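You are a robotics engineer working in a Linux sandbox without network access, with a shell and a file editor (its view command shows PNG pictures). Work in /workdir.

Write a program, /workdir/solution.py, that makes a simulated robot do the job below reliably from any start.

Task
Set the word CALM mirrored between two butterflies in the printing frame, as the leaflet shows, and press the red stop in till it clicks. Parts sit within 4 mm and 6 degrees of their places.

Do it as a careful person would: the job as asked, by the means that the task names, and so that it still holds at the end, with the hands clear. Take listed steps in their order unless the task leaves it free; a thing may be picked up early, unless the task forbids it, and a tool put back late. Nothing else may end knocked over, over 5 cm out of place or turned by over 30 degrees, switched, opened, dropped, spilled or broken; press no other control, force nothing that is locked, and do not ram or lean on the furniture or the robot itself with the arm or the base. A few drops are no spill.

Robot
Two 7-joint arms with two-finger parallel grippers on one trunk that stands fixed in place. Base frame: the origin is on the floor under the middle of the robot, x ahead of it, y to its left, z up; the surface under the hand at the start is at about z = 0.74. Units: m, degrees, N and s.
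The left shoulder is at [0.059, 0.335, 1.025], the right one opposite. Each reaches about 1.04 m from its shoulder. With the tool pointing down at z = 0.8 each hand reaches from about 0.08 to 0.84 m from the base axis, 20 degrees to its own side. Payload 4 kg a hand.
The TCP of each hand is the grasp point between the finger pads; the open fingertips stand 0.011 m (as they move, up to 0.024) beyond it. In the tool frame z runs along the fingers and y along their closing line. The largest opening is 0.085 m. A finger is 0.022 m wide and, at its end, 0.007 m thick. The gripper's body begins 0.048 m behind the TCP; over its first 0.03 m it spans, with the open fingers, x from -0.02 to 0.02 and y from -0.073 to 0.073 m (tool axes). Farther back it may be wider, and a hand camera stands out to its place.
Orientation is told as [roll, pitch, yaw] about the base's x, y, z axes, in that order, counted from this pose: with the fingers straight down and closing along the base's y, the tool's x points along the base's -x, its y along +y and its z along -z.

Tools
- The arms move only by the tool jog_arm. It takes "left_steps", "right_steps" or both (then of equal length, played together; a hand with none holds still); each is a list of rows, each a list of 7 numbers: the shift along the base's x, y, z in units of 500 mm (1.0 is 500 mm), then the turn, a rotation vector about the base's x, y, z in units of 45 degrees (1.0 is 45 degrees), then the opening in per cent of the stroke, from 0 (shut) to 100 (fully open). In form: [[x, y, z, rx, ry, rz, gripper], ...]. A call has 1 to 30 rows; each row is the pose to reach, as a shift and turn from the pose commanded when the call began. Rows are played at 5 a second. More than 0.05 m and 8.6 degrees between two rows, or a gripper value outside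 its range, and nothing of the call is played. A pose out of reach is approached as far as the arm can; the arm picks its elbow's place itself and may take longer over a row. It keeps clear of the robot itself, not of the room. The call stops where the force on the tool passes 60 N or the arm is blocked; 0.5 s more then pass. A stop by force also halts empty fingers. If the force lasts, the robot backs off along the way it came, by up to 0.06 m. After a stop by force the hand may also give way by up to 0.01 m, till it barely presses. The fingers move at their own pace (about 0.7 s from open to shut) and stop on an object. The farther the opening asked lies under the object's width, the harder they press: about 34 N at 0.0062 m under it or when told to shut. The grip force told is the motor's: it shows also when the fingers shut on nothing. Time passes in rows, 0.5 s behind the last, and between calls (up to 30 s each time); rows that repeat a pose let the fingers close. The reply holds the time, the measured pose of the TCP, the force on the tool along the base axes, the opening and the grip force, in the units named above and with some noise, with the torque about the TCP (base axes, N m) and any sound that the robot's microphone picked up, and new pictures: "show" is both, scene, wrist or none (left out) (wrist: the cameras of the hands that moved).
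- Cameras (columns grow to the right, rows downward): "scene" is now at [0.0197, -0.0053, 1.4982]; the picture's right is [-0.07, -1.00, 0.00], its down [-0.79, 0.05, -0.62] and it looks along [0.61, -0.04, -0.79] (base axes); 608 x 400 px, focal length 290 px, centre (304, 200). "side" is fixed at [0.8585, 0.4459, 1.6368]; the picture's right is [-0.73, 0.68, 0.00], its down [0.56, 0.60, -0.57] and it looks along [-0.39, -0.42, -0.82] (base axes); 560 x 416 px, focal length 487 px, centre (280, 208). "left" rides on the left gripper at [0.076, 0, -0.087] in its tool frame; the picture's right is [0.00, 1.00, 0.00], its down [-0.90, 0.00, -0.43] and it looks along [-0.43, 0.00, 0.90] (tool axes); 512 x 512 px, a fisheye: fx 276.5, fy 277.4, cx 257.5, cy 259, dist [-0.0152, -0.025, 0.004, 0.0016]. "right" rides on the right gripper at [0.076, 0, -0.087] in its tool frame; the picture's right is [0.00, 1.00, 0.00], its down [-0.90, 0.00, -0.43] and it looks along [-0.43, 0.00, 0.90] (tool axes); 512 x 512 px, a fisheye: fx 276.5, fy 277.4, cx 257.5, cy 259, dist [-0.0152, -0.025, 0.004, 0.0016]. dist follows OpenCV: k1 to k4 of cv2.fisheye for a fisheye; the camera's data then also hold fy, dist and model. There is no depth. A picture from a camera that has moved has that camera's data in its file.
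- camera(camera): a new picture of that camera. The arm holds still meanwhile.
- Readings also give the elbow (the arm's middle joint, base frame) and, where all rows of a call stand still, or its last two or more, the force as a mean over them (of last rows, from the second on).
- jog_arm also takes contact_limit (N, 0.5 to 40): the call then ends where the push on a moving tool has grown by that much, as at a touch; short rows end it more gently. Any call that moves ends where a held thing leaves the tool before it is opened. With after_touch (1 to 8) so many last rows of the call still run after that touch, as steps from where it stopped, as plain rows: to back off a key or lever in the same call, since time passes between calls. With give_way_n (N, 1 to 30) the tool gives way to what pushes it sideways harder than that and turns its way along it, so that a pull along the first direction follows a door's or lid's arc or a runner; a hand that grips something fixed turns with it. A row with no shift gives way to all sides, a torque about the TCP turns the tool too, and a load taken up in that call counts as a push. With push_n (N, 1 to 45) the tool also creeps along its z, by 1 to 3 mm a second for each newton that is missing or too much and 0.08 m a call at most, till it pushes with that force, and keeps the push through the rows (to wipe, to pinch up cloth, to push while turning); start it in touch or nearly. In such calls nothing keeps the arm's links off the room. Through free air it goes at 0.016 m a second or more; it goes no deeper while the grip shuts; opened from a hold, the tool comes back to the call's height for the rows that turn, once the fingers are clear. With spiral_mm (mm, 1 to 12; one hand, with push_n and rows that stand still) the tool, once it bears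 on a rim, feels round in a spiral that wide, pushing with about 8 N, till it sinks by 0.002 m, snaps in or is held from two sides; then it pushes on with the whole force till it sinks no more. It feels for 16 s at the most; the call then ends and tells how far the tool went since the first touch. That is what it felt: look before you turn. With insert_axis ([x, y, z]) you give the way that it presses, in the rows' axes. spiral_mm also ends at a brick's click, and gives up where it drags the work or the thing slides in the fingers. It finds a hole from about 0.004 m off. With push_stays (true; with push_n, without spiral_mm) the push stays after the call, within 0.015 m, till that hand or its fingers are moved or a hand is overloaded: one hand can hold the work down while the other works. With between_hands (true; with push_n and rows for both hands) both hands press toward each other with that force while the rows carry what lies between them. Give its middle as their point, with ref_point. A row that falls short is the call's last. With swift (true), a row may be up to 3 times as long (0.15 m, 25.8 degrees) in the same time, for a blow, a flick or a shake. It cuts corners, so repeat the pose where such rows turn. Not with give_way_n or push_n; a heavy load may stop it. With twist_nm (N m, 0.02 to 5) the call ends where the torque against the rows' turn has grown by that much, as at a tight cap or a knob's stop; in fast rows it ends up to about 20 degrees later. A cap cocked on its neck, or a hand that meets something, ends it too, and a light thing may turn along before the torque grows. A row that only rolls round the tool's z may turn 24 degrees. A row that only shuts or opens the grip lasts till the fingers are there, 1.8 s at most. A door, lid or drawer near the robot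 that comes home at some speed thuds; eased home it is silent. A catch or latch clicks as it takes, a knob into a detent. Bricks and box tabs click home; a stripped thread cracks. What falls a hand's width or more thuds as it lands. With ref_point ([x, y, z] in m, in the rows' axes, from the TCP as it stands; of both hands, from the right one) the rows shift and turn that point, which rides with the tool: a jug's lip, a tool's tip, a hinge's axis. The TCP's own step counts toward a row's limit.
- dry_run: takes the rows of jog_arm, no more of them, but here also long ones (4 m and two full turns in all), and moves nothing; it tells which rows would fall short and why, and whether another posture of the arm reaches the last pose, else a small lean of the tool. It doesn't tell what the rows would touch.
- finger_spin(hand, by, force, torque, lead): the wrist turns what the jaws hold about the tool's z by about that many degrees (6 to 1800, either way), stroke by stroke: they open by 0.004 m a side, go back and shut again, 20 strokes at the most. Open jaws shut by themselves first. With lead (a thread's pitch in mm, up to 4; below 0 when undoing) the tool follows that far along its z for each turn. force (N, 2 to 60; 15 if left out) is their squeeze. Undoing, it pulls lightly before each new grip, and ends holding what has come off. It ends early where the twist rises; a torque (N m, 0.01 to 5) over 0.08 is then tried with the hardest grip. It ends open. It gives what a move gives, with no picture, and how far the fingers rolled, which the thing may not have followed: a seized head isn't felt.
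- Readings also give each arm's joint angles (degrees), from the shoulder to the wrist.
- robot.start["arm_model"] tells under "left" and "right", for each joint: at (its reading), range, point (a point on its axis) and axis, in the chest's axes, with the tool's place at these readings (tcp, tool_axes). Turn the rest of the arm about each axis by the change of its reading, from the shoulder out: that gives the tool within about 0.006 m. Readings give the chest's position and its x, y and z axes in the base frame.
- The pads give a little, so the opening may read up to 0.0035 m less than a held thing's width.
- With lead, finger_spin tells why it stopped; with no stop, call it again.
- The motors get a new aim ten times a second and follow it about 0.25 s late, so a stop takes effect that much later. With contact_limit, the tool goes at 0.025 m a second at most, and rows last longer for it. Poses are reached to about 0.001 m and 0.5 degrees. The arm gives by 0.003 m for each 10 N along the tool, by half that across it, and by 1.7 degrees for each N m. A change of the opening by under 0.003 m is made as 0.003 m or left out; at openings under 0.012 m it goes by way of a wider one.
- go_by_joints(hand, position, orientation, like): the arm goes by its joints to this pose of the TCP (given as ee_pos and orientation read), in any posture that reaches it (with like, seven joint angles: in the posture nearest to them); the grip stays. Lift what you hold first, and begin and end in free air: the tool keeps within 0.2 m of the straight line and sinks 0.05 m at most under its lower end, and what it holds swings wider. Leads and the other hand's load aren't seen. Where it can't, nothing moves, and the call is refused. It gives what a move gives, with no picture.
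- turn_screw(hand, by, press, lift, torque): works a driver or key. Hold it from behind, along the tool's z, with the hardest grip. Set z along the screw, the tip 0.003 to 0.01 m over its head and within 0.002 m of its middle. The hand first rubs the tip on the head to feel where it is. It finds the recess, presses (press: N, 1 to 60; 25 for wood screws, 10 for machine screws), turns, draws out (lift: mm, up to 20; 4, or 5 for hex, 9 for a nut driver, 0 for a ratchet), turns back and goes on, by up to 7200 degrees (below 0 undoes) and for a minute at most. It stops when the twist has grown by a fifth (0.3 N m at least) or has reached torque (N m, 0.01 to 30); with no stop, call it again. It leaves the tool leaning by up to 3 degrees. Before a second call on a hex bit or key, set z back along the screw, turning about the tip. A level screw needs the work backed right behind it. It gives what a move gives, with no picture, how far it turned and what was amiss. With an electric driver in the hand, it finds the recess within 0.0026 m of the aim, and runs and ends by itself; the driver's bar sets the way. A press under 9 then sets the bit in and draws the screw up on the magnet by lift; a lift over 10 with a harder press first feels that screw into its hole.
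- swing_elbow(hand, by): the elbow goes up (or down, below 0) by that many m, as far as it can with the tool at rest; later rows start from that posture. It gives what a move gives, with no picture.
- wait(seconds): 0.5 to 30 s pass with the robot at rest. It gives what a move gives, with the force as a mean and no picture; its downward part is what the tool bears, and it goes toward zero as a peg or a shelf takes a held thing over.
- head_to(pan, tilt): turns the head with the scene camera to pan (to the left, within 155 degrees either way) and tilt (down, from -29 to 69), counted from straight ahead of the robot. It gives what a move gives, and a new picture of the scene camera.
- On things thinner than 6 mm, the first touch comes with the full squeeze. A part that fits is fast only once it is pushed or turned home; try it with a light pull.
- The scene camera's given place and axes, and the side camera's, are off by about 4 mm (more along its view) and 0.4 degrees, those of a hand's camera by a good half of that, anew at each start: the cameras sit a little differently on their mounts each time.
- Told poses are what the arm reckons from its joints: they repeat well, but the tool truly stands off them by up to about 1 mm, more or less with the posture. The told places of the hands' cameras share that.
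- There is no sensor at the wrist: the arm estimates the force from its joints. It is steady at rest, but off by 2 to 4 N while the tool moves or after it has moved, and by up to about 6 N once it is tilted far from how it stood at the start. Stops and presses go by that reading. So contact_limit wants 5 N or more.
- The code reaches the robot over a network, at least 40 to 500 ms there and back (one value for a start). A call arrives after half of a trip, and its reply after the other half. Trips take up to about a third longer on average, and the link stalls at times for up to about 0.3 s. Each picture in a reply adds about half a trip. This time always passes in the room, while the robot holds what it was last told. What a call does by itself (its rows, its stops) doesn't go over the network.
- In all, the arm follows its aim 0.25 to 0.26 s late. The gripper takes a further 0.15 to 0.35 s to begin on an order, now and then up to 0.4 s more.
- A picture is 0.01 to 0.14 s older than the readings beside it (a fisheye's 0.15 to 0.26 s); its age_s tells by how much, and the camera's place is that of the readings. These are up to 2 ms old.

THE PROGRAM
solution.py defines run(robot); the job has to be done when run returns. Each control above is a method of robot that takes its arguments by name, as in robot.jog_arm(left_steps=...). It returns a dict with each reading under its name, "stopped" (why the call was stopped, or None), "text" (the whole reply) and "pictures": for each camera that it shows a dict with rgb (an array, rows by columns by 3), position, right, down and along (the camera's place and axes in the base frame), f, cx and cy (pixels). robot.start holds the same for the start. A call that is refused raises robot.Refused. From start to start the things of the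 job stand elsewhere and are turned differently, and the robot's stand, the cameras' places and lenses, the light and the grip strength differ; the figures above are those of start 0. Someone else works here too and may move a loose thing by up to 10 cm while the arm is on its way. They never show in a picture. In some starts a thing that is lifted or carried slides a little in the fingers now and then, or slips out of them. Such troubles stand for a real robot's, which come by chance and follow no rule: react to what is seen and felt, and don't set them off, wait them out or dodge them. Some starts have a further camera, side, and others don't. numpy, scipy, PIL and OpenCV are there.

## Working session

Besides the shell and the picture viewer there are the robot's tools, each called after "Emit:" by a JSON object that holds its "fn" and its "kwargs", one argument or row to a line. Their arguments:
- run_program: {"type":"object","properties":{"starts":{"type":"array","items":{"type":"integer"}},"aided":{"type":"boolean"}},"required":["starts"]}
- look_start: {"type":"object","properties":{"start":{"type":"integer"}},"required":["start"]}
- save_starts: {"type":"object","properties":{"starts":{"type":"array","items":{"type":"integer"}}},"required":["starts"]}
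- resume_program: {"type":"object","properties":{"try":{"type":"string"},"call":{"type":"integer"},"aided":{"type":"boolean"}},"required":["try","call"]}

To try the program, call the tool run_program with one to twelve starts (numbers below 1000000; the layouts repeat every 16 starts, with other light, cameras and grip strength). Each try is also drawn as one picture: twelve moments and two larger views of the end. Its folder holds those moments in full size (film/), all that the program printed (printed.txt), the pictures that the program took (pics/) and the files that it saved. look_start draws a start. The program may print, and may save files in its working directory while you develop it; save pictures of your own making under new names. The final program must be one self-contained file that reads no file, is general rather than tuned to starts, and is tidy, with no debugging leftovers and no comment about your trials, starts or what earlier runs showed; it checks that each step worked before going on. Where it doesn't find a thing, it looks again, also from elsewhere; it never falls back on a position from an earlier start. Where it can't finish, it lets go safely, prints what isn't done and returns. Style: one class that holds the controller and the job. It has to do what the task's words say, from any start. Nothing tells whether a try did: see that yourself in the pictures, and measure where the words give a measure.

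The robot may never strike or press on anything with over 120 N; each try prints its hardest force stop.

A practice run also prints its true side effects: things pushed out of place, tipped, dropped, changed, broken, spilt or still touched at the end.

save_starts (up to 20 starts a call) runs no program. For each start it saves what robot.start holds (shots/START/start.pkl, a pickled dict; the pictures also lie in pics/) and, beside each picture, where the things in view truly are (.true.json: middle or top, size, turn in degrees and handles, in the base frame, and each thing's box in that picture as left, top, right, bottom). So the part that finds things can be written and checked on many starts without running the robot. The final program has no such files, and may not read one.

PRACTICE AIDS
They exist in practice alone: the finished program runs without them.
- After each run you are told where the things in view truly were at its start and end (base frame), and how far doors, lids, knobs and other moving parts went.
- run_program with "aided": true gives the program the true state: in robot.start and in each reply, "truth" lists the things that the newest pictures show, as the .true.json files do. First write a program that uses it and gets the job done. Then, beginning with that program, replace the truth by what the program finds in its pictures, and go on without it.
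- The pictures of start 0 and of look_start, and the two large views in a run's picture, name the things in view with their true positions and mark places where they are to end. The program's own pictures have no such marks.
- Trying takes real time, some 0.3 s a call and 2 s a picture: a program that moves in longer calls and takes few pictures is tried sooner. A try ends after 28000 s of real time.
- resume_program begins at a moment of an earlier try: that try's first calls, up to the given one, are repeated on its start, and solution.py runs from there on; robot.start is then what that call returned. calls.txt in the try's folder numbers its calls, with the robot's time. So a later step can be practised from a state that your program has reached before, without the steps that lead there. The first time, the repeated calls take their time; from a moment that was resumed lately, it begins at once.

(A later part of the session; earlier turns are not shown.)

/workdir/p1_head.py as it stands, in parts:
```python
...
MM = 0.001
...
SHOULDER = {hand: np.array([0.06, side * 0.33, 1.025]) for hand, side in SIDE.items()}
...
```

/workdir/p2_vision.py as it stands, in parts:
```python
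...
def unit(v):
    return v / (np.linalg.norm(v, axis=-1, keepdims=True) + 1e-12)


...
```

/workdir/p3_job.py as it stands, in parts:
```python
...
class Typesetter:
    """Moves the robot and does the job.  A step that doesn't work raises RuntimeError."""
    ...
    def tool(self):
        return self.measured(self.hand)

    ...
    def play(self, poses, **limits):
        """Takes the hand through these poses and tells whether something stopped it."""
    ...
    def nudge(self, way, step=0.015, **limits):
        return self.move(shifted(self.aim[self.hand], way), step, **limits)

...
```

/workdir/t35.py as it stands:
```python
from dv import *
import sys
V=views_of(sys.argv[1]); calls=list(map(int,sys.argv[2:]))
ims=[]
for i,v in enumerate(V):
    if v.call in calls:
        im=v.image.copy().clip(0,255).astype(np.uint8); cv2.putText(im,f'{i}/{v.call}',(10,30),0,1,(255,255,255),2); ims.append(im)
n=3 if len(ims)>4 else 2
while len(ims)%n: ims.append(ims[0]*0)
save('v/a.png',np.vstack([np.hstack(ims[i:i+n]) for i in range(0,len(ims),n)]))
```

```bash
cd /workdir && for s in 120 115; do echo == $s; n=$(grep -n "===== stop" runs/028_start$s/log.txt | head -1 | cut -d: -f1); tail -n +$n runs/028_start$s/log.txt | grep -v "   \. \|found\|snap [0-9]\|dry\|^   \|frame\|above\|entry\|joints\|lowered\|last look\|=====" | cut -c1-175; done
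```

```text
== 120
[330 566s] inspected stop 0.75* [ 633.54 -409.46  753.75] yaw -91.9 tilt 90 (array([ 0.  ,  0.01, -0.01]), array([0.05, 0.06, 0.01]), np.float64(85.60128784179688))
[331 566s] plan right False 10.833 0.048 grip [-0. -1. -0.] [ 1.  0. -0.] [-19.52   0.     0.  ] [0.4  0.02 0.75] [-1.  0.  0.]
[338 579s] gripped [-0.34  0.    0.27] 30.000
[341 585s] held True 0.552 [ 0.   -0.   -0.39] [ 0.  0. -0.]
[341 585s] held False 0.646 [-1.19 -0.12  1.85] [ 0.    2.15 -0.  ]
[343 590s] put down [0.7  0.51 3.3 ]
[350 604s] inspected stop 0.79* [400.22  21.15 748.1 ] yaw -14.8 tilt 90 None
[353 610s] plan left False 2.276 0.048 grip [0. 1. 0.] [ 0.5   0.   -0.87] [-16.22   0.    20.1 ] [0.4  0.02 0.75] [0. 0. 1.]
[360 622s] gripped [0.4  0.   0.15] 30.000
[364 630s] held True 0.698 [-0.17  0.01 -0.25] [-0. -0.  0.]
[364 630s] held False 0.727 [-1.11  0.07  0.91] [-0.   -0.41  0.  ]
[366 636s] put down [0.31 0.11 0.18]
[373 649s] inspected stop 0.80* [400.02  21.57 750.51] yaw 120.3 tilt 0 None
[377 654s] plan right True 0.300 0.048 grip [0. 1. 0.] [ 0.  0. -1.] [ 5.    0.   24.02] [ 0.6  -0.14  0.76] [-0.  0.  1.]
[384 666s] gripped [-0.    0.   -0.21] 30.000
[389 673s] held True 0.723 [ 0.07 -0.08  0.18] [ 0.  0. -0.]
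[389 673s] held False 0.781 [ 0.21 -0.08  0.04] [ 0.    1.32 -0.  ]
[398 688s] seated [1.95 0.1  0.84]
[402 693s] sits 6 stop 0.74* [ 593.67 -139.2   762.09] yaw -135.7 tilt 0 [ 2.   -0.    0.14] [-0.02 -0.06  0.03]
[406 704s] press 10 [-0.17  0.3  -0.63] False
[407 706s] press 16 [-0.37  0.2  -0.63] False
[408 708s] press 21 [-0.37  0.2  -0.73] False
[409 710s] press 26 [-0.47  0.2  -0.73] False
[410 712s] TROUBLE the stop doesn't click this way up
[416 723s] inspected stop 0.62* [ 592.93 -139.89  761.71] yaw 43.9 tilt 0 (array([ 0.01,  0.01, -0.02]), array([0.04, 0.05, 0.01]), np.float64(45.00001907348633))
[417 723s] plan right False 22.086 0.038 grip [0. 1. 0.] [-0.26  0.    0.97] [  2.74   0.   -25.68] [0.4  0.02 0.75] [ 0.  0. -1.]
[424 738s] gripped [-0.28  0.    0.29] 30.000
[427 743s] held True 0.487 [-0.05 -0.03 -0.14] [-0.  0.  0.]
[427 743s] held False 0.524 [ 0.21 -0.   -0.33] [-0.   1.4  0. ]
[429 748s] put down [-0.1   0.15  1.45]
[436 762s] inspected stop 0.76* [398.73  20.46 752.29] yaw 30.6 tilt 180 None
[439 771s] plan left False 12.932 0.048 grip [-0. -1. -0.] [0.71 0.   0.71] [-19.46   0.   -19.46] [0.56 0.07 0.75] [-1.  0.  0.]
[446 783s] gripped [0.11 0.   0.17] 30.000
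[449 789s] held True 0.535 [ 0.99  0.05 -0.96] [ 0. -0. -0.]
[449 789s] held False 0.729 [0.07 0.03 0.57] [ 0.   -4.47 -0.  ]
[451 795s] put down [0.22 0.66 0.78]
[457 806s] inspected stop 0.76* [560.26  71.82 747.25] yaw 108.4 tilt 90 None
[458 806s] plan left False 2.823 0.048 grip [-0. -1. -0.] [ 0.87  0.   -0.5 ] [-23.83   0.    13.76] [0.56 0.02 0.75] [0. 0. 1.]
[465 819s] gripped [-0.22  0.    0.3 ] 30.000
[468 825s] held True 0.662 [ 0.    0.03 -0.06] [ 0. -0. -0.]
[468 825s] held False 0.831 [-0.71  0.04  0.88] [ 0.   -2.48 -0.  ]
[470 831s] put down [-0.29 -0.84  0.03]
[477 844s] inspected stop 0.71* [560.09  21.08 750.64] yaw -118.4 tilt 0 None
[480 849s] plan right True 0.300 0.048 grip [0. 1. 0.] [ 0.  0. -1.] [ 5.    0.   24.02] [ 0.6  -0.14  0.76] [0. 0. 1.]
[487 862s] gripped [ 0.27  0.   -0.11] 30.000
[492 868s] held True 0.600 [ 0.1  -0.11 -0.33] [0. 0. 0.]
[492 868s] held False 0.796 [ 0.2  -0.13 -0.37] [ 0.   2.4 -0. ]
[498 878s] seated [ 1.67 -0.02  1.38]
[502 882s] sits 6 stop 0.69* [ 593.48 -138.78  762.1 ] yaw -135.8 tilt 0 [ 2.63 -0.12  0.3 ] [ 0.02 -0.02 -0.  ]
[506 894s] press 10 [ 0.49 -0.17  0.52] False
[507 896s] HEARD snap
[507 896s] press 16 [ 0.39 -0.47 -0.48] True
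[512 906s] sits 0 butterfly 0.86* [710.68 -24.83 760.48] yaw -135.8 tilt 0 [-0.31  0.07  0.16] [-0.02  0.02 -0.07]
[512 906s] sits 1 M 0.80* [687.57 -47.95 760.48] yaw -135.7 tilt 0 [-0.13  0.49  0.16] [-0.03  0.22  0.04]
[512 906s] sits 2 L 0.80* [668.75 -65.57 760.36] yaw -135.8 tilt 0 [ 0.14 -0.03  0.04] [-0.02 -0.05 -0.07]
[512 906s] sits 3 A 0.80* [652.   -81.99 760.33] yaw -135.7 tilt 0 [0.1  0.04 0.01] [0.01 0.08 0.  ]
[512 906s] sits 4 C 0.83* [ 633.38 -100.17  760.28] yaw -135.8 tilt 0 [ 0.63  0.07 -0.03] [ 0.08 -0.08 -0.05]
[512 906s] sits 5 butterfly 0.22 [ 612.54 -120.35  760.27] yaw -135.7 tilt 0 [ 0.63 -0.03 -0.04] [-0.02 -0.09 -0.01]
[514 910s] sits 5 butterfly 0.29 [ 612.57 -119.41  760.03] yaw -135.8 tilt 0 [ 0.15 -0.75 -0.13] [ 0.13  0.09 -0.09]
[516 914s] sits 5 butterfly 0.29 [ 612.16 -119.69  760.14] yaw -135.7 tilt 0 [ 0.51 -0.54 -0.16] [ 0.06 -0.    0.01]
[518 918s] sits 5 butterfly 0.17 [ 613.22 -119.75  760.28] yaw -135.6 tilt 0 [ 0.25  0.07 -0.1 ] [-0.04  0.11  0.17]
[521 924s] sits 5 butterfly 0.29 [ 612.4  -119.54  760.09] yaw -135.7 tilt 0 [ 0.27 -0.51 -0.23] [ 0.06 -0.04  0.03]
[523 928s] sits 5 butterfly 0.28 [ 612.95 -119.88  760.2 ] yaw -135.8 tilt 0 [ 0.37  0.03 -0.23] [-0.01  0.13  0.  ]
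[523 928s] GIVE UP Traceback (most recent call last):
  File "solution.py", line 1451, in run
  File "solution.py", line 1429, in check_line
  File "solution.py", line 1339, in check_seat
RuntimeError: the butterfly doesn't sit in its place

== 115
[314 539s] inspected stop 0.78* [ 631.4  -439.63  758.08] yaw 91.6 tilt 0 (array([-0.  ,  0.01, -0.02]), array([0.06, 0.05, 0.01]), np.float64(0.0))
[315 539s] plan right True 1.307 0.048 grip [0. 1. 0.] [ 0.34  0.   -0.94] [ 1.02  0.   24.36] [0.74 0.02 0.76] [-0. -0.  1.]
[323 554s] gripped [-0.27  0.    0.12] 29.900
[330 568s] held True 0.508 [ 0.31 -0.07  0.67] [-0.  0.  0.]
[330 568s] held False 0.693 [ 0.43 -0.07  0.34] [-0.    3.01  0.  ]
[336 577s] seated [0.99 0.3  0.65]
[340 582s] sits 6 stop 0.55* [744.12  16.19 761.9 ] yaw -1.5 tilt 0 [2.92 0.12 0.31] [-0.01 -0.07 -0.  ]
[345 598s] press 10 [ 1.7   0.54 -0.81] False
[346 600s] press 16 [ 1.8   0.24 -1.21] False
[347 602s] press 21 [ 1.6   0.14 -1.31] False
[348 603s] press 26 [ 1.5   0.14 -1.41] False
[349 606s] TROUBLE the stop doesn't click this way up
[356 622s] inspected stop 0.86* [742.29  16.17 763.57] yaw -1.4 tilt 0 (array([-0.01,  0.  , -0.02]), array([0.04, 0.04, 0.01]), np.float64(85.91439056396484))
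[357 622s] plan right False 21.514 0.048 grip [-0. -1. -0.] [0.5  0.   0.87] [ -4.83   0.   -24.37] [0.4  0.02 0.75] [ 0.  0. -1.]
[364 638s] gripped [-0.1   0.    0.16] 29.900
[368 647s] held True 0.816 [0.07 0.1  0.12] [-0.  0.  0.]
[368 647s] held False 0.819 [ 0.21  0.08 -0.09] [-0.    0.31  0.  ]
[370 652s] put down [0.12 0.54 0.6 ]
[377 666s] inspected stop 0.85* [399.31  18.91 752.29] yaw -150.3 tilt 180 None
[378 666s] plan right False 10.787 0.034 grip [1. 0. 0.] [0.   0.5  0.87] [  0.   -10.16 -17.6 ] [0.4  0.02 0.76] [ 0. -1.  0.]
[386 683s] gripped [0.09 0.   0.04] 16.000
[390 693s] held True 0.540 [ 0.77 -0.05 -0.5 ] [-0. -0.  0.]
[390 693s] held False 0.728 [ 2.15 -0.05 -2.72] [-0.    1.32  0.  ]
[392 699s] put down [ 0.01 -0.3   0.71]
[398 710s] inspected stop 0.75* [399.75  18.45 754.74] yaw 59.8 tilt 90 None
[399 710s] plan right False 1.993 0.034 grip [1. 0. 0.] [ 0.    0.87 -0.5 ] [  0.   -15.6   13.62] [0.4  0.02 0.75] [0. 0. 1.]
[406 723s] gripped [-0.38  0.   -0.44] 16.000
[409 728s] held True 0.558 [ 0.14 -0.27  0.02] [-0.  0.  0.]
[409 728s] held False 0.760 [-1.27 -0.11  2.7 ] [-0.   -2.67 -0.  ]
[411 734s] put down [-0.02  0.04  3.28]
[417 745s] inspected stop 0.78* [398.48  19.97 752.08] yaw 59.8 tilt 0 None
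[418 745s] plan right True 1.312 0.048 grip [0. 1. 0.] [ 0.34  0.   -0.94] [ 1.02  0.   24.36] [0.74 0.02 0.76] [0. 0. 1.]
[425 756s] gripped [-0.34  0.    0.31] 29.900
[431 766s] held True 0.605 [ 0.42 -0.09  1.03] [-0.  0.  0.]
[431 766s] held False 0.712 [ 0.34 -0.06  1.16] [-0.   2.2  0. ]
[437 775s] seated [ 2.12  0.22 -0.84]
[441 780s] sits 6 stop 0.73* [742.05  16.66 761.69] yaw -1.4 tilt 0 [1.49 0.31 0.29] [-0.04 -0.11  0.01]
[446 797s] press 10 [-0.13 -0.41 -1.12] False
[447 799s] press 16 [-0.43 -0.61 -1.12] False
[448 800s] press 21 [-0.53 -0.71 -1.22] False
[449 802s] press 26 [-0.73 -0.71 -1.32] False
[450 805s] TROUBLE the stop doesn't click this way up
[457 822s] inspected stop 0.86* [741.92  16.51 762.26] yaw -2.1 tilt 0 (array([-0.01, -0.  , -0.02]), array([0.04, 0.04, 0.01]), np.float64(90.0))
[458 822s] plan right False 22.397 0.038 grip [-0. -1. -0.] [0.5  0.   0.87] [ -5.83   0.   -26.1 ] [0.4  0.02 0.75] [ 0.  0. -1.]
[465 837s] gripped [0.1  0.   0.07] 29.900
[469 846s] held True 0.831 [-0.01 -0.04  0.09] [ 0.  0. -0.]
[469 846s] held False 0.840 [-0.36 -0.04  0.66] [ 0.    0.08 -0.  ]
[471 852s] put down [0.14 0.79 0.62]
[478 866s] inspected stop 0.84* [399.35  18.91 752.  ] yaw -150.3 tilt 180 None
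[479 866s] plan right False 10.787 0.034 grip [1. 0. 0.] [0.   0.5  0.87] [  0.   -10.16 -17.6 ] [0.4  0.02 0.76] [ 0. -1.  0.]
[487 883s] gripped [-0.73  0.   -0.03] 16.000
[491 893s] held True 0.562 [ 1.17 -0.09 -0.71] [-0. -0. -0.]
[491 893s] held False 0.733 [ 0.62 -0.07  0.14] [-0.  -2.4  0. ]
[493 898s] put down [ 0.28 -0.52  1.49]
[499 910s] inspected stop 0.77* [400.27  18.3  755.46] yaw 59.8 tilt 90 None
[500 910s] plan right False 1.980 0.034 grip [1. 0. 0.] [ 0.    0.87 -0.5 ] [  0.   -15.6   13.62] [0.4  0.02 0.75] [0. 0. 1.]
[507 922s] gripped [-0.5   0.    0.89] 16.000
[509 925s] TROUBLE the stop slipped out of the fingers
[515 936s] inspected None None
[519 947s] inspected stop 0.76* [350.32  46.54 755.03] yaw 60.2 tilt 90 None
[520 947s] plan right False 2.087 0.034 grip [1. 0. 0.] [ 0.    0.87 -0.5 ] [  0.   -15.6   13.62] [0.4  0.02 0.75] [0. 0. 1.]
[527 962s] gripped [ 0.55  0.   -0.02] 16.000
[530 968s] held True 0.568 [ 0.93 -0.11 -0.57] [0. 0. 0.]
[530 968s] held False 0.734 [ 1.58  0.   -1.55] [-0.   1.6 -0. ]
[532 974s] put down [-0.16  0.79  0.95]
[538 984s] inspected stop 0.79* [399.44  19.49 751.88] yaw 60.3 tilt 0 None
[539 984s] plan right True 1.298 0.048 grip [0. 1. 0.] [ 0.34  0.   -0.94] [ 1.02  0.   24.36] [0.74 0.02 0.76] [ 0. -0.  1.]
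[546 996s] gripped [ 0.05  0.   -0.06] 29.900
[552 1005s] held True 0.577 [ 0.22 -0.16  0.45] [-0.  0.  0.]
[552 1005s] held False 0.703 [ 0.33 -0.17  0.15] [-0.    3.13 -0.  ]
[558 1015s] seated [ 1.77  0.32 -0.46]
[562 1020s] sits 6 stop 0.75* [741.79  17.02 761.68] yaw -1.3 tilt 0 [1.33 0.45 0.26] [-0.05 -0.11  0.  ]
[567 1037s] press 10 [-0.22  0.06 -1.13] False
[568 1038s] press 16 [-0.52 -0.04 -1.23] False
[569 1040s] press 21 [-0.62 -0.14 -1.33] False
[570 1042s] press 26 [-1.02 -0.54 -1.53] False
[571 1044s] TROUBLE the stop doesn't click this way up
[578 1061s] inspected stop 0.85* [742.03  17.02 761.91] yaw -1.8 tilt 0 (array([-0.01, -0.  , -0.02]), array([0.04, 0.04, 0.01]), np.float64(90.0))
[579 1061s] plan right False 22.099 0.042 grip [-0. -1. -0.] [0.5  0.   0.87] [ -5.83   0.   -26.1 ] [0.4  0.02 0.75] [ 0.  0. -1.]
[586 1076s] gripped [1.47 0.   0.48] 29.900
[589 1085s] TROUBLE the stop slipped out of the fingers
[596 1100s] inspected None None
[600 1111s] inspected stop 0.75* [470.29  64.57 748.8 ] yaw -33.0 tilt 90 None
[601 1111s] plan right False 3.122 0.048 grip [-0. -1. -0.] [ 0.87  0.   -0.5 ] [-20.1    0.    16.22] [0.4  0.02 0.75] [0. 0. 1.]
[608 1124s] gripped [ 0.79  0.   -0.18] 29.900
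[611 1130s] held True 0.650 [ 0.25 -0.   -0.18] [-0. -0.  0.]
[611 1130s] held False 0.829 [ 2.76  0.   -3.98] [-0.  3.  0.]
[613 1136s] put down [0.11 0.42 0.36]
[619 1147s] inspected stop 0.76* [399.82  19.07 751.71] yaw 150.6 tilt 0 None
[620 1147s] plan right True 1.297 0.048 grip [0. 1. 0.] [ 0.34  0.   -0.94] [ 1.02  0.   24.36] [0.74 0.02 0.76] [-0. -0.  1.]
[628 1161s] gripped [-0.2  0.   0.6] 29.900
[634 1173s] held False 0.609 [ 0.73 -0.02  2.17] [-0. -0. -0.]
[634 1173s] held True 0.751 [ 1.33 -0.01  1.25] [ 0.   -9.16 -0.  ]
[640 1182s] seated [ 1.28 -0.42  2.13]
[644 1187s] sits 6 stop 0.66* [741.22  16.6  761.57] yaw -1.4 tilt 0 [ 0.8  -0.03  0.2 ] [ 0.04 -0.06 -0.06]
[649 1204s] press 10 [-0.49  0.42 -0.98] False
[650 1205s] press 16 [-0.69  0.32 -1.08] False
[651 1207s] press 21 [-0.79  0.32 -1.18] False
[652 1209s] press 26 [-0.99  0.22 -1.28] False
[653 1211s] TROUBLE the stop doesn't click this way up
[660 1228s] inspected stop 0.83* [741.3   16.62 761.96] yaw -2.8 tilt 0 (array([-0.01,  0.  , -0.02]), array([0.04, 0.04, 0.01]), np.float64(90.0))
[663 1239s] plan left False 22.908 0.038 grip [-0. -1. -0.] [0.26 0.   0.97] [  1.64   0.   -24.79] [0.4  0.02 0.75] [ 0.  0. -1.]
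[670 1250s] gripped [0.77 0.   0.53] 29.900
[673 1255s] held True 0.697 [-0.03  0.02  0.12] [0. 0. 0.]
[673 1255s] held False 0.708 [-0.43  0.02  0.76] [-0.    0.22  0.  ]
[675 1261s] put down [0.09 0.13 1.1 ]
[681 1270s] inspected stop 0.77* [401.17  19.09 751.25] yaw 30.2 tilt 180 None
[682 1270s] plan left False 10.818 0.034 grip [-1. -0. -0.] [ 0.   -0.5   0.87] [  0.    11.16 -19.33] [0.4  0.02 0.76] [0. 1. 0.]
[689 1285s] gripped [ 0.03  0.   -0.05] 16.000
[693 1293s] held True 0.627 [ 1.11  0.02 -0.67] [0. 0. 0.]
[693 1293s] held False 0.754 [ 2.12  0.04 -2.19] [-0.   1.3  0. ]
[695 1298s] put down [0.4  0.19 1.48]
[701 1309s] inspected stop 0.78* [399.87  18.34 754.66] yaw -59.2 tilt 90 None
[702 1309s] plan left False 1.733 0.034 grip [-1. -0. -0.] [ 0.   -0.87 -0.5 ] [ 0.   15.6  13.62] [0.4  0.02 0.75] [0. 0. 1.]
[709 1323s] gripped [-0.43  0.    0.33] 16.000
[712 1328s] held False 0.453 [ 0.18  0.2  -0.17] [0. 0. 0.]
[712 1328s] held True 0.696 [ 0.29  0.13 -0.34] [ 0.   -3.25 -0.  ]
[714 1334s] put down [-0.16  0.08  1.55]
[720 1345s] inspected stop 0.73* [400.1   18.18 750.8 ] yaw -59.7 tilt 0 None
[721 1345s] plan left True 1.018 0.048 grip [0. 1. 0.] [ 0.34  0.   -0.94] [ 1.02  0.   24.36] [0.74 0.02 0.76] [ 0. -0.  1.]
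[728 1356s] gripped [-0.03  0.    0.02] 29.900
[734 1366s] held True 0.543 [0.29 0.   0.86] [-0.  0.  0.]
[734 1366s] held False 0.617 [-0.33 -0.02  1.98] [-0.   3.6  0. ]
[740 1375s] seated [ 1.26 -0.51  0.82]
[744 1379s] sits 6 stop 0.68* [742.35  16.23 761.86] yaw -1.7 tilt 0 [ 2.71 -0.15  0.34] [ 0.01 -0.1   0.  ]
[748 1391s] press 10 [ 0.88  0.07 -0.41] False
[749 1393s] HEARD snap
[749 1393s] press 16 [ 0.08  0.47 -1.41] True
[754 1404s] sits 0 butterfly 0.87* [578.48  20.92 759.93] yaw -1.6 tilt 0 [-0.65  0.18 -0.19] [-0.05 -0.01  0.02]
[754 1404s] sits 1 M 0.86* [611.31  19.99 759.93] yaw -1.6 tilt 0 [-0.31  0.16 -0.2 ] [ 0.02 -0.14  0.01]
[754 1404s] sits 2 L 0.86* [637.17  19.52 760.02] yaw -1.6 tilt 0 [ 0.06  0.41 -0.11] [-0.01 -0.05 -0.03]
[754 1404s] sits 3 A 0.83* [660.51  18.27 760.24] yaw -1.7 tilt 0 [-0.08 -0.19  0.12] [ 0.02 -0.04 -0.1 ]
[754 1404s] sits 4 C 0.83* [686.06  17.85 760.24] yaw -1.6 tilt 0 [-0.03  0.1   0.11] [ 0.01 -0.11  0.04]
[754 1404s] sits 5 butterfly 0.86* [715.46  17.1  760.14] yaw -1.6 tilt 0 [0.38 0.17 0.01] [ 0.04 -0.02  0.01]
[754 1404s] sits 6 stop 0.79* [742.28  16.37 761.56] yaw -1.6 tilt 0 [ 2.21  0.19 -0.07] [ 0.02 -0.13 -0.04]
```

```bash
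cd /workdir && cat > t45.py <<'E'
import re,glob,numpy as np
for f in sorted(glob.glob('runs/02[0-8]*/log.txt')):
    sit=None; out=[]; last=None
    for l in open(f):
        m=re.search(r'sits 6 stop (\S+) \[[^\]]*\].*?\[([^\]]*)\]',l)
        if m: sit=np.array(m[2].split(),float)
        m=re.search(r'\] press (\d+) \[([^\]]*)\] (\w+)',l)
        if m:
            if m[1]=='10': out.append([sit[0],sit[2],None,None])
            out[-1][2:]=[m[1],m[3][0]]
    print(f[5:-8],' | '.join('%.1f z%.1f %s%s'%tuple(o) for o in out))
E
python3 t45.py | column -c 200; sed -n '/^\[411 /,/^\[427 /p' runs/028_start120/log.txt | cut -c1-200 | grep -v "dry\|found"; python3 t35.py 028_start120 414 416 419 421 427 432
```

```text
[411 714s]    . r 2  [ 606.2 -134.5  842.2] [  0.3  -0.1 -45.9] F [-0.1 -0.2 -0.9] gap 12.0 q [ -1  55 -44  72  38  67  90] E [ 0.4  -0.34  1.27]  
[412 715s]    . r 5  [ 606.3 -134.2  877.2] [  0.3  -0.1 -45.9] F [-0.1 -0.2 -0.1] gap 12.0 q [ -1  52 -45  70  36  71  91] E [ 0.39 -0.34  1.28]  
[412 715s] ===== stop 715.300
[413 719s]    . r 10  [ 594.1 -139.3  842.5] [-0.1  0.  -0.4] F [ 0.6  0.7 -0.9] gap 85.3 q [ -5  57 -54  75  46  70 129] E [ 0.41 -0.37  1.26]  
[414 719s] snap 93
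[415 723s]    . r 16  [ 593.8 -139.6  842.7] [  0.    0.  -90.3] F [ 0.8 -0.8 -1.1] gap 85.3 q [  3  50 -33  76  28  62  50] E [ 0.38 -0.32  1.3 ]  
[416 723s] snap 94
[416 723s] inspected stop 0.62* [ 592.93 -139.89  761.71] yaw 43.9 tilt 0 (array([ 0.01,  0.01, -0.02]), array([0.04, 0.05, 0.01]), np.float64(45.00001907348633))
[417 723s] plan right False 22.086 0.038 grip [0. 1. 0.] [-0.26  0.    0.97] [  2.74   0.   -25.68] [0.4  0.02 0.75] [ 0.  0. -1.]
[418 731s]    . r 12  [571.7 -91.3 844.9] [  -0.1  -15.3 -136. ] F [ 2.1 -0.2 -0.3] gap 38.4 q [ 20  58 -20  55  20  85   7] E [ 0.4  -0.22  1.25]  
[419 731s] snap 95
[420 733s]    . r 6  [ 603.3 -130.2  830.3] [  -0.1  -15.2 -136. ] F [ 1.7 -0.1  0.7] gap 38.4 q [ 16  61 -19  51  20  85  12] E [ 0.41 -0.23  1.23]  
[421 733s] snap 96
[421 733s] last look stop 0.80* [ 594.08 -138.56  762.82] yaw 44.3 tilt 180 [1.15 1.32 1.11]
[422 735s]    . r 7 {'contact_limit': 7} [ 598.2 -134.7  799.2] [  -0.1  -15.3 -135.5] F [0.8 0.4 0. ] gap 38.4 q [ 16  62 -18  55  21  80  11] E [ 0.42 -0.24  1.23]  
[423 736s]    . r 4 {'contact_limit': 7} [ 596.8 -136.8  788.5] [  -0.1  -15.3 -135.5] F [ 1.4 -0.9  0.6] gap 38.4 q [ 15  62 -18  56  21  79  11] E [ 0.42 -0.24  1.22]  
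[424 738s]    . r 2  [ 596.7 -136.7  788.7] [  -0.1  -15.2 -135.5] F [ 1.2 -0.6  1.1] gap 30.0 q [ 15  62 -18  56  21  79  11] E [ 0.42 -0.24  1.22]  
[424 738s] gripped [-0.28  0.    0.29] 30.000
[425 740s]    . r 6  [ 596.1 -136.7  828.9] [  -0.1  -15.2 -135.5] F [ 0.1 -0.7 -0.7] gap 30.0 q [ 16  59 -18  55  20  83  12] E [ 0.41 -0.24  1.24]  
[426 743s]    . r 11  [402.5  22.1 816.4] [   0.   -14.9 -150. ] F [ 0.5 -0.3  0.3] gap 30.0 q [ 33  51 -20  77  12  69 -24] E [ 0.34 -0.16  1.29]  
[427 743s] snap 97bash: column: command not found
Exception ignored on flushing sys.stdout:
BrokenPipeError: [Errno 32] Broken pipe
```

View /workdir/v/a.png

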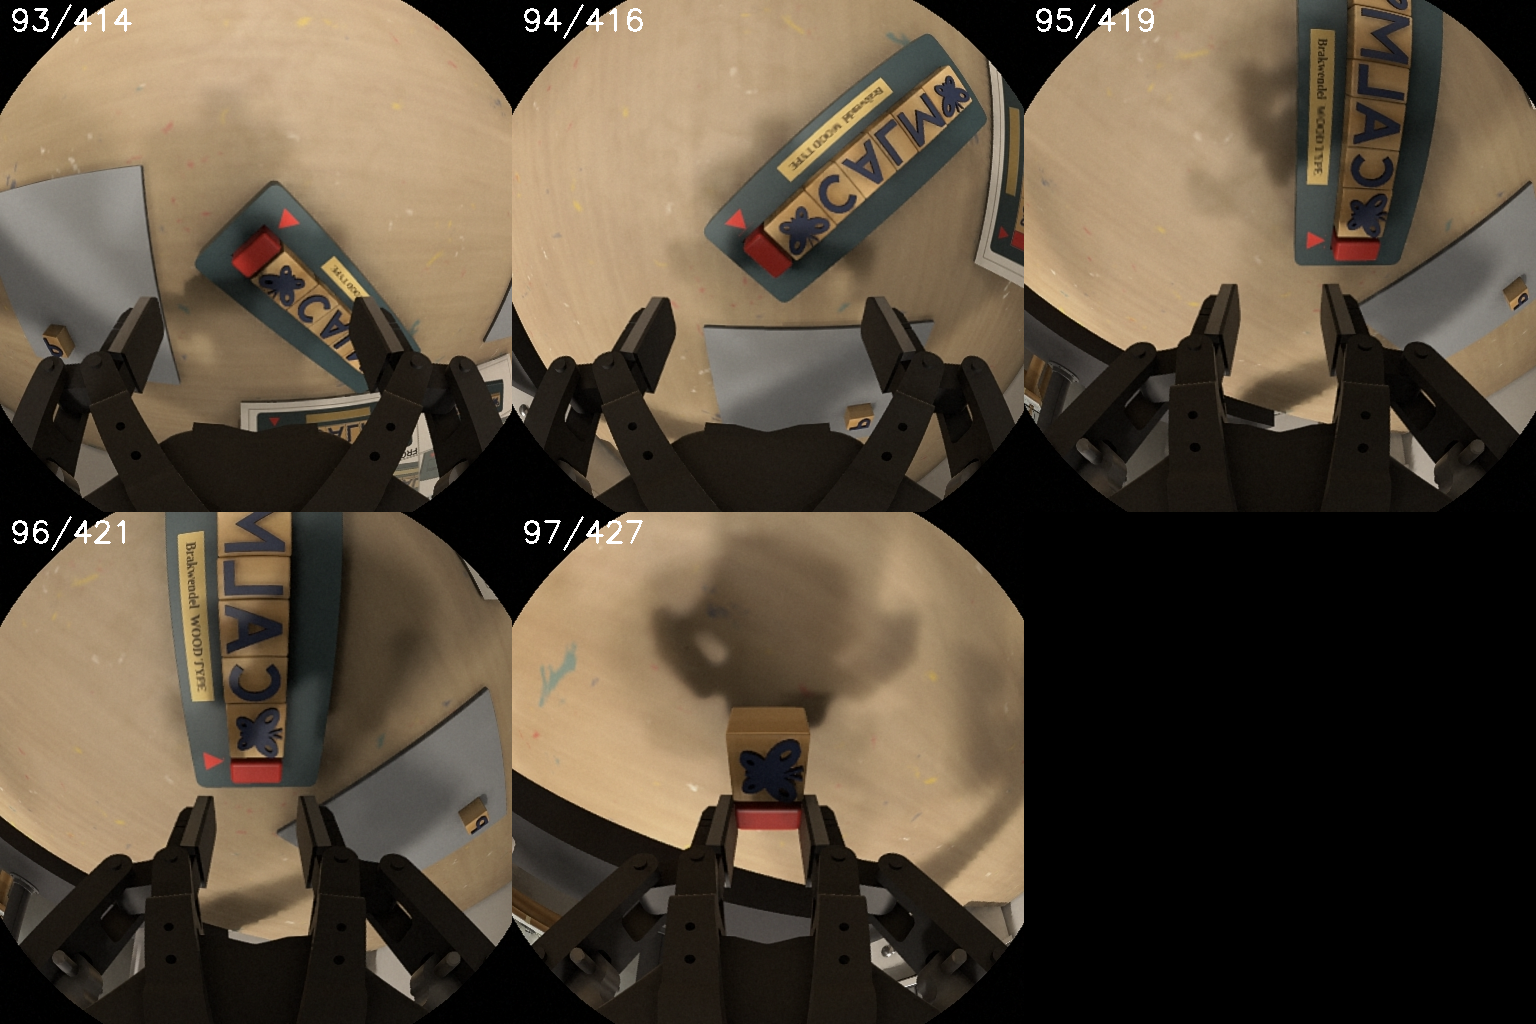

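```bash
cd /workdir && python3 t45.py | paste - - | cut -c1-220; sed -n '/^\[330 /,/^\[356 /p' runs/028_start115/log.txt | sed "s/'insert_axis[^}]*}//; s/ q \[.*\] E \[[^]]*\]//" | cut -c1-170 | grep -v "dry\|found\|snap "; python3 t35.py 028_start115 330 340 354 356 359 361
```

```text
020_start1 2.3 z0.1 30F | 1.3 z0.2 16T	020_start10 1.2 z0.2 16T
020_start13 2.0 z0.3 16T	020_start14 
020_start3 2.5 z0.3 16T	020_start6 2.2 z0.3 16T
020_start7 2.5 z0.3 16T	020_start8 
020_start9 3.1 z0.3 16T	021_start14 1.9 z0.3 16T
021_start16 1.6 z0.2 30F | 2.0 z0.3 16T	021_start17 2.3 z0.1 30F | 1.2 z0.2 16T
021_start18 0.9 z0.1 16T	021_start19 1.6 z0.3 30F | 2.8 z0.4 22T
021_start20 2.5 z0.3 16T	021_start21 1.4 z0.2 16T
021_start22 2.5 z0.1 30F | 2.5 z0.2 16T	021_start23 
021_start24 2.2 z0.3 16T	021_start27 2.3 z0.3 22T
021_start8 2.4 z0.3 16T	022_start23 
023_start23 	024_start23 1.4 z0.2 16T
024_start25 3.0 z0.3 16T	024_start26 2.0 z0.1 30F | 1.1 z0.2 16T
024_start28 2.2 z0.3 16T	024_start29 2.6 z0.3 16T
024_start31 2.6 z0.4 16T	024_start32 2.1 z0.2 30F | 2.6 z0.3 16T
024_start36 2.0 z0.2 30F | 2.0 z0.3 16T	024_start37 1.9 z0.1 16T
024_start39 2.3 z0.3 16T	024_start44 1.9 z0.3 16T
024_start46 1.5 z0.2 30F | 2.2 z0.3 16T	025_start100 1.7 z0.2 30F | 2.2 z0.3 16T
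025_start101 1.6 z0.2 16T	025_start102 
025_start103 2.0 z0.3 16T	025_start104 2.1 z0.1 30F | 2.2 z0.2 16T
025_start105 2.5 z0.3 16T	025_start106 2.1 z0.1 30F | 1.5 z0.2 16T
025_start107 2.6 z0.3 22T	025_start108 2.5 z0.3 16T
025_start109 2.5 z0.3 16T	025_start110 2.0 z0.2 30F | 2.5 z0.3 16T
025_start111 0.3 z0.2 30F | 0.4 z0.2 30F | 2.5 z0.4 16T	028_start112 1.5 z0.2 26F | 2.2 z0.3 16T
028_start113 2.2 z0.3 16T	028_start114 1.9 z0.2 26F | 0.7 z0.3 16T
028_start115 2.9 z0.3 26F | 1.5 z0.3 26F | 1.3 z0.3 26F | 0.8 z0.2 26F | 2.7 z0.3 16T	028_start117 1.7 z0.2 16T
028_start118 2.0 z0.3 16T	028_start120 2.0 z0.1 26F | 2.6 z0.3 16T
028_start124 2.4 z0.2 16T	028_start127 2.3 z0.3 16T
028_start134 2.2 z0.2 16T	028_start140 2.6 z0.3 16T
028_start143 1.4 z0.3 26F | 2.5 z0.4 16T	
[330 568s] held True 0.508 [ 0.31 -0.07  0.67] [-0.  0.  0.]
[330 568s] held False 0.693 [ 0.43 -0.07  0.34] [-0.    3.01  0.  ]
[330 568s] frame [657.87  18.28 760.03] -1.631 0.931
[331 569s]    . r 2  [745.8  15.4 814.5] [  0.  -19.8  -1.8] F [0.2 0.3 0.6] gap 29.9  
[332 570s]    . r 5 {'contact_limit': 7} [746.9  15.8 801.2] [  0.  -19.8  -1.8] F [ 0.6 -0.9  0.6] gap 29.9  
[332 570s] above [ 4.2  -0.   14.55] lowest 0
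[333 572s]    . r 5 {'contact_limit': 7} [743.5  16.  799.1] [  0.  -19.8  -1.8] F [ 2.3 -1.5  0. ] gap 29.9  
[333 572s] entry [ 0.79  0.1  12.45]
[334 575s]    . r 10 {'contact_limit': 8} [743.1  15.9 789.1] [  0.  -19.9  -1.9] F [ 1.7 -1.1  0.8] gap 29.9  
[334 575s] lowered [ 0.44 -0.01  2.45]
[335 576s]    . r 2  [743.8  16.2 788.8] [  0.  -19.8  -1.8] F [ 1.3 -1.1  0.6] gap 29.9  
[336 577s]    . r 5 {'contact_limit': 5} [743.7  16.2 787.3] [  0.  -19.8  -1.8] F [-1.3 -1.4  3.4] gap 29.9  
[336 577s] seated [0.99 0.3  0.65]
[337 578s]    . r 2  [744.7  16.1 785.2] [  0.  -19.8  -1.8] F [ 0.2 -0.3  1.5] gap 42.2  
[338 580s]    . r 5  [737.4  16.2 818.9] [  0.  -19.8  -1.8] F [-0.5 -1.5 -0.8] gap 42.2  
[339 582s]    . r 5  [737.7  16.  839.3] [  0.1 -19.8  -1.8] F [ 0.4 -0.6  0.7] gap 85.3  
[340 582s] frame [657.23  18.38 760.09] -1.523 0.927
[340 582s] sits 6 stop 0.55* [744.12  16.19 761.9 ] yaw -1.5 tilt 0 [2.92 0.12 0.31] [-0.01 -0.07 -0.  ]
[341 587s]    . r 20  [740.5  19.5 839.9] [   6.    18.5 -147.1] F [ 1.2  0.1 -0.9] gap 0.0  
[342 591s]    . r 19  [742.1  22.6 824.1] [-17.8  -9.3  90.2] F [ 0.9 -1.5 -0.8] gap 0.0  
[343 593s]    . r 5 {'contact_limit': 7} [742.8  22.8 807.7] [-17.8  -9.3  90.2] F [-0.3 -1.8  0.9] gap 0.0  
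[344 596s]    . r 14 {'contact_limit': 5} [743.6  23.6 799.8] [-18.1  -9.4  90.3] F [ 0.6 -1.5  5. ] gap 0.0  
[345 598s]    . r 6 {'push_n': 10,  [744.2  23.4 798.9] [-18.6  -9.5  90.4] F [ 1.1 -2.4  9.7] gap 0.0  
[345 598s] press 10 [ 1.7   0.54 -0.81] False
[346 600s]    . r 6 {'push_n': 16,  [744.3  23.1 798.5] [-19.   -9.6  90.4] F [-0.5 -2.3 17.1] gap 0.0  
[346 600s] press 16 [ 1.8   0.24 -1.21] False
[347 602s]    . r 6 {'push_n': 21,  [744.1  23.  798.4] [-19.5  -9.7  90.4] F [ 0.4 -2.  20.9] gap 0.0  
[347 602s] press 21 [ 1.6   0.14 -1.31] False
[348 603s]    . r 6 {'push_n': 26,  [744.   23.  798.3] [-19.8  -9.8  90.5] F [-0.8 -2.2 26.7] gap 0.0  
[348 603s] press 26 [ 1.5   0.14 -1.41] False
[349 606s]    . r 9  [752.2  27.8 830.6] [-17.7  -9.3  89.7] F [-0.6  0.2 -3. ] gap 0.0  
[349 606s] TROUBLE the stop doesn't click this way up
[350 607s]    . r 2  [752.1  27.9 830.1] [-17.7  -9.3  89.7] F [-0.6 -0.1 -3.1] gap 11.9  
[351 609s]    . r 5  [745.7  25.2 863.3] [-17.7  -9.3  89.7] F [ 0.2 -0.8  0.1] gap 11.9  
[351 609s] ===== stop 608.700
[352 614s]    . r 20  [730.7  13.2 849. ] [  11.1   16.3 -118.6] F [ 0.4 -0.8  0.2] gap 84.7  
[353 619s]    . r 19  [718.6   4.2 837.1] [  7.2 -18.7   6. ] F [-0.8 -0.2 -0.8] gap 84.7  
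[355 622s]    . r 16  [717.8   4.3 837. ] [ 19.    6.5 -81.9] F [ 0.  -0.2  0. ] gap 84.7  
```

View /workdir/v/a.png

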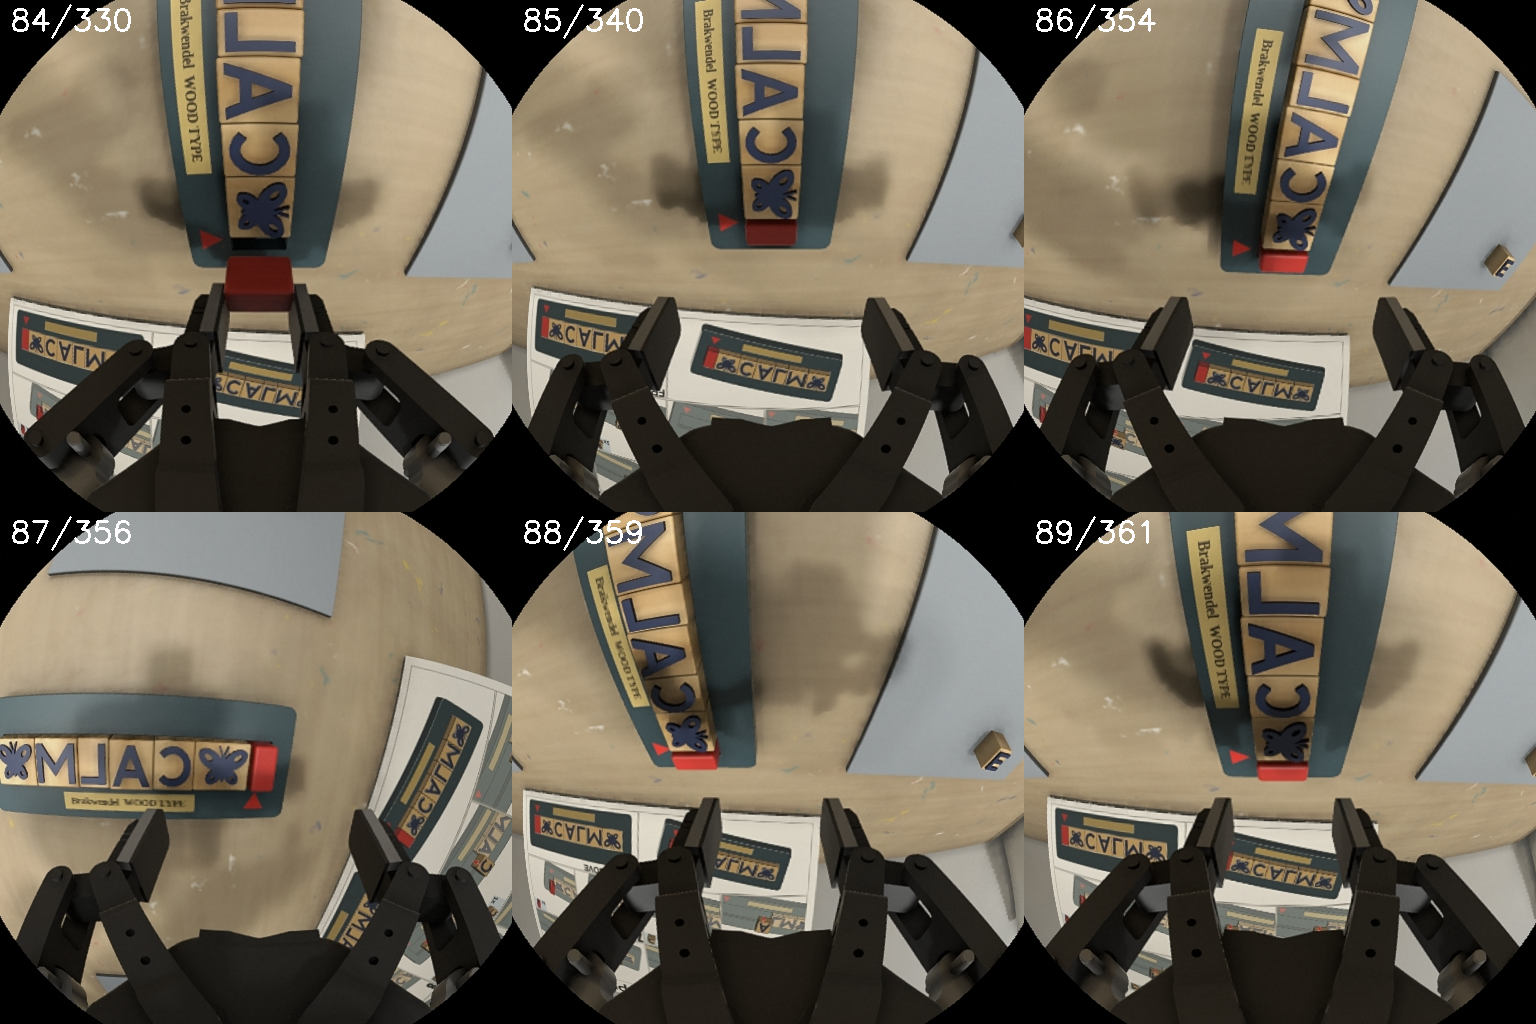

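```bash
cd /workdir && cat p1_head.py p2_vision.py p3_job.py p4_dev.py > solution.py && cat >> solution.py <<'E'

def run(robot):
    job = Typesetter(robot)
    def show(tag):
        r = robot.camera(camera="right")
        print(tag, [{k: v for k, v in t.items() if k not in ("box", "name", "size")} for t in r.get("truth", []) if "stop" in t["name"] or "frame" in t["name"]])
    job.hand = "right"; job.opening["right"] = 0.0
    show("before")
    p0 = job.tool
    job.nudge(np.array([743.6, 23.6, 799.8]) * MM - job.tool[:3, 3] + 0.008 * Z - 0.003 * X, 0.004)
    job.nudge(-0.014 * Z, 0.001, contact_limit=5)
    way = unit(0.3 * unit((SHOULDER["right"] - p0[:3, 3]) * (1, 1, 0)) - Z)
    for force in (10, 16, 21, 26):
        job.play([job.aim["right"]] * 6, push_n=force, insert_axis=way.tolist())
        print(force, job.tool[:3, 3] * 1000, job.reading["right_ft_force"], job.clicked)
    job.nudge(-0.065 * way, 0.008)
    show("after")
E
```

```text
(no output)
```

Emit:
{"fn": "resume_program", "kwargs": {
  "try": "028_start115",
  "call": 349,
  "aided": true
}}

```text
start 115: the program ran to its end; ended at 621 s after 9 calls; force stops 0; side effects: none; picture: runs/029_start115/film.png
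truly, at the start (base frame, m): printing frame middle [0.657, 0.018, 0.75], turned -2.0 degrees; butterfly ornament middle [0.619, 0.201, 0.758], turned 56.0 degrees; letter m block middle [0.652, 0.359, 0.758], turned -103.0 degrees; letter l block middle [0.76, -0.27, 0.758], turned 166.0 degrees; letter a block middle [0.712, 0.166, 0.758], turned 103.0 degrees; letter c block middle [0.59, -0.379, 0.758], turned -34.0 degrees; butterfly ornament middle [0.583, -0.253, 0.758], turned 12.0 degrees; end stop middle [0.631, -0.44, 0.757], turned -89.0 degrees; type board middle [0.697, 0.25, 0.743], turned -95.0 degrees; letter e block middle [0.748, 0.265, 0.758], turned -100.0 degrees; sorts board middle [0.679, -0.358, 0.743], turned -89.0 degrees; letter p block middle [0.735, -0.382, 0.758], turned -85.0 degrees
truly, at the end (base frame, m): printing frame middle [0.656, 0.018, 0.75], turned -2.0 degrees; butterfly ornament middle [0.579, 0.021, 0.762], turned -2.0 degrees; letter m block middle [0.612, 0.02, 0.762], turned -2.0 degrees; letter l block middle [0.637, 0.019, 0.762], turned -2.0 degrees; letter a block middle [0.661, 0.018, 0.762], turned -2.0 degrees; letter c block middle [0.686, 0.018, 0.762], turned -2.0 degrees; butterfly ornament middle [0.715, 0.017, 0.762], turned -2.0 degrees; end stop middle [0.742, 0.016, 0.762], turned 179.0 degrees; wood type leaflet middle [0.954, -0.1, 0.873], turned -97.0 degrees; type board middle [0.697, 0.25, 0.743], turned -95.0 degrees; letter e block middle [0.748, 0.265, 0.758], turned -100.0 degrees; sorts board middle [0.679, -0.358, 0.743], turned -89.0 degrees; letter p block middle [0.735, -0.382, 0.758], turned -85.0 degrees
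before [{'centre': [0.656, 0.018, 0.75], 'yaw': -2.0, 'tilt': 0, 'foot_top_z': [0.74, 0.76]}, {'centre': [0.742, 0.016, 0.763], 'yaw': 179.0, 'tilt': 0, 'foot_top_z': [0.751, 0.774]}]
10 [740.5  23.8 799.8] [1.2, -0.5, 9.3] False
16 [740.5  23.1 798.4] [2.6, -2.2, 14.3] True
21 [740.4  23.1 798.3] [0.1, -3.2, 21.3] True
26 [740.2  23.1 798.2] [0.8, -2.8, 26.6] True
after [{'centre': [0.656, 0.018, 0.75], 'yaw': -2.0, 'tilt': 0, 'foot_top_z': [0.74, 0.76]}, {'centre': [0.742, 0.016, 0.762], 'yaw': 179.0, 'tilt': 0, 'foot_top_z': [0.75, 0.773]}]
```

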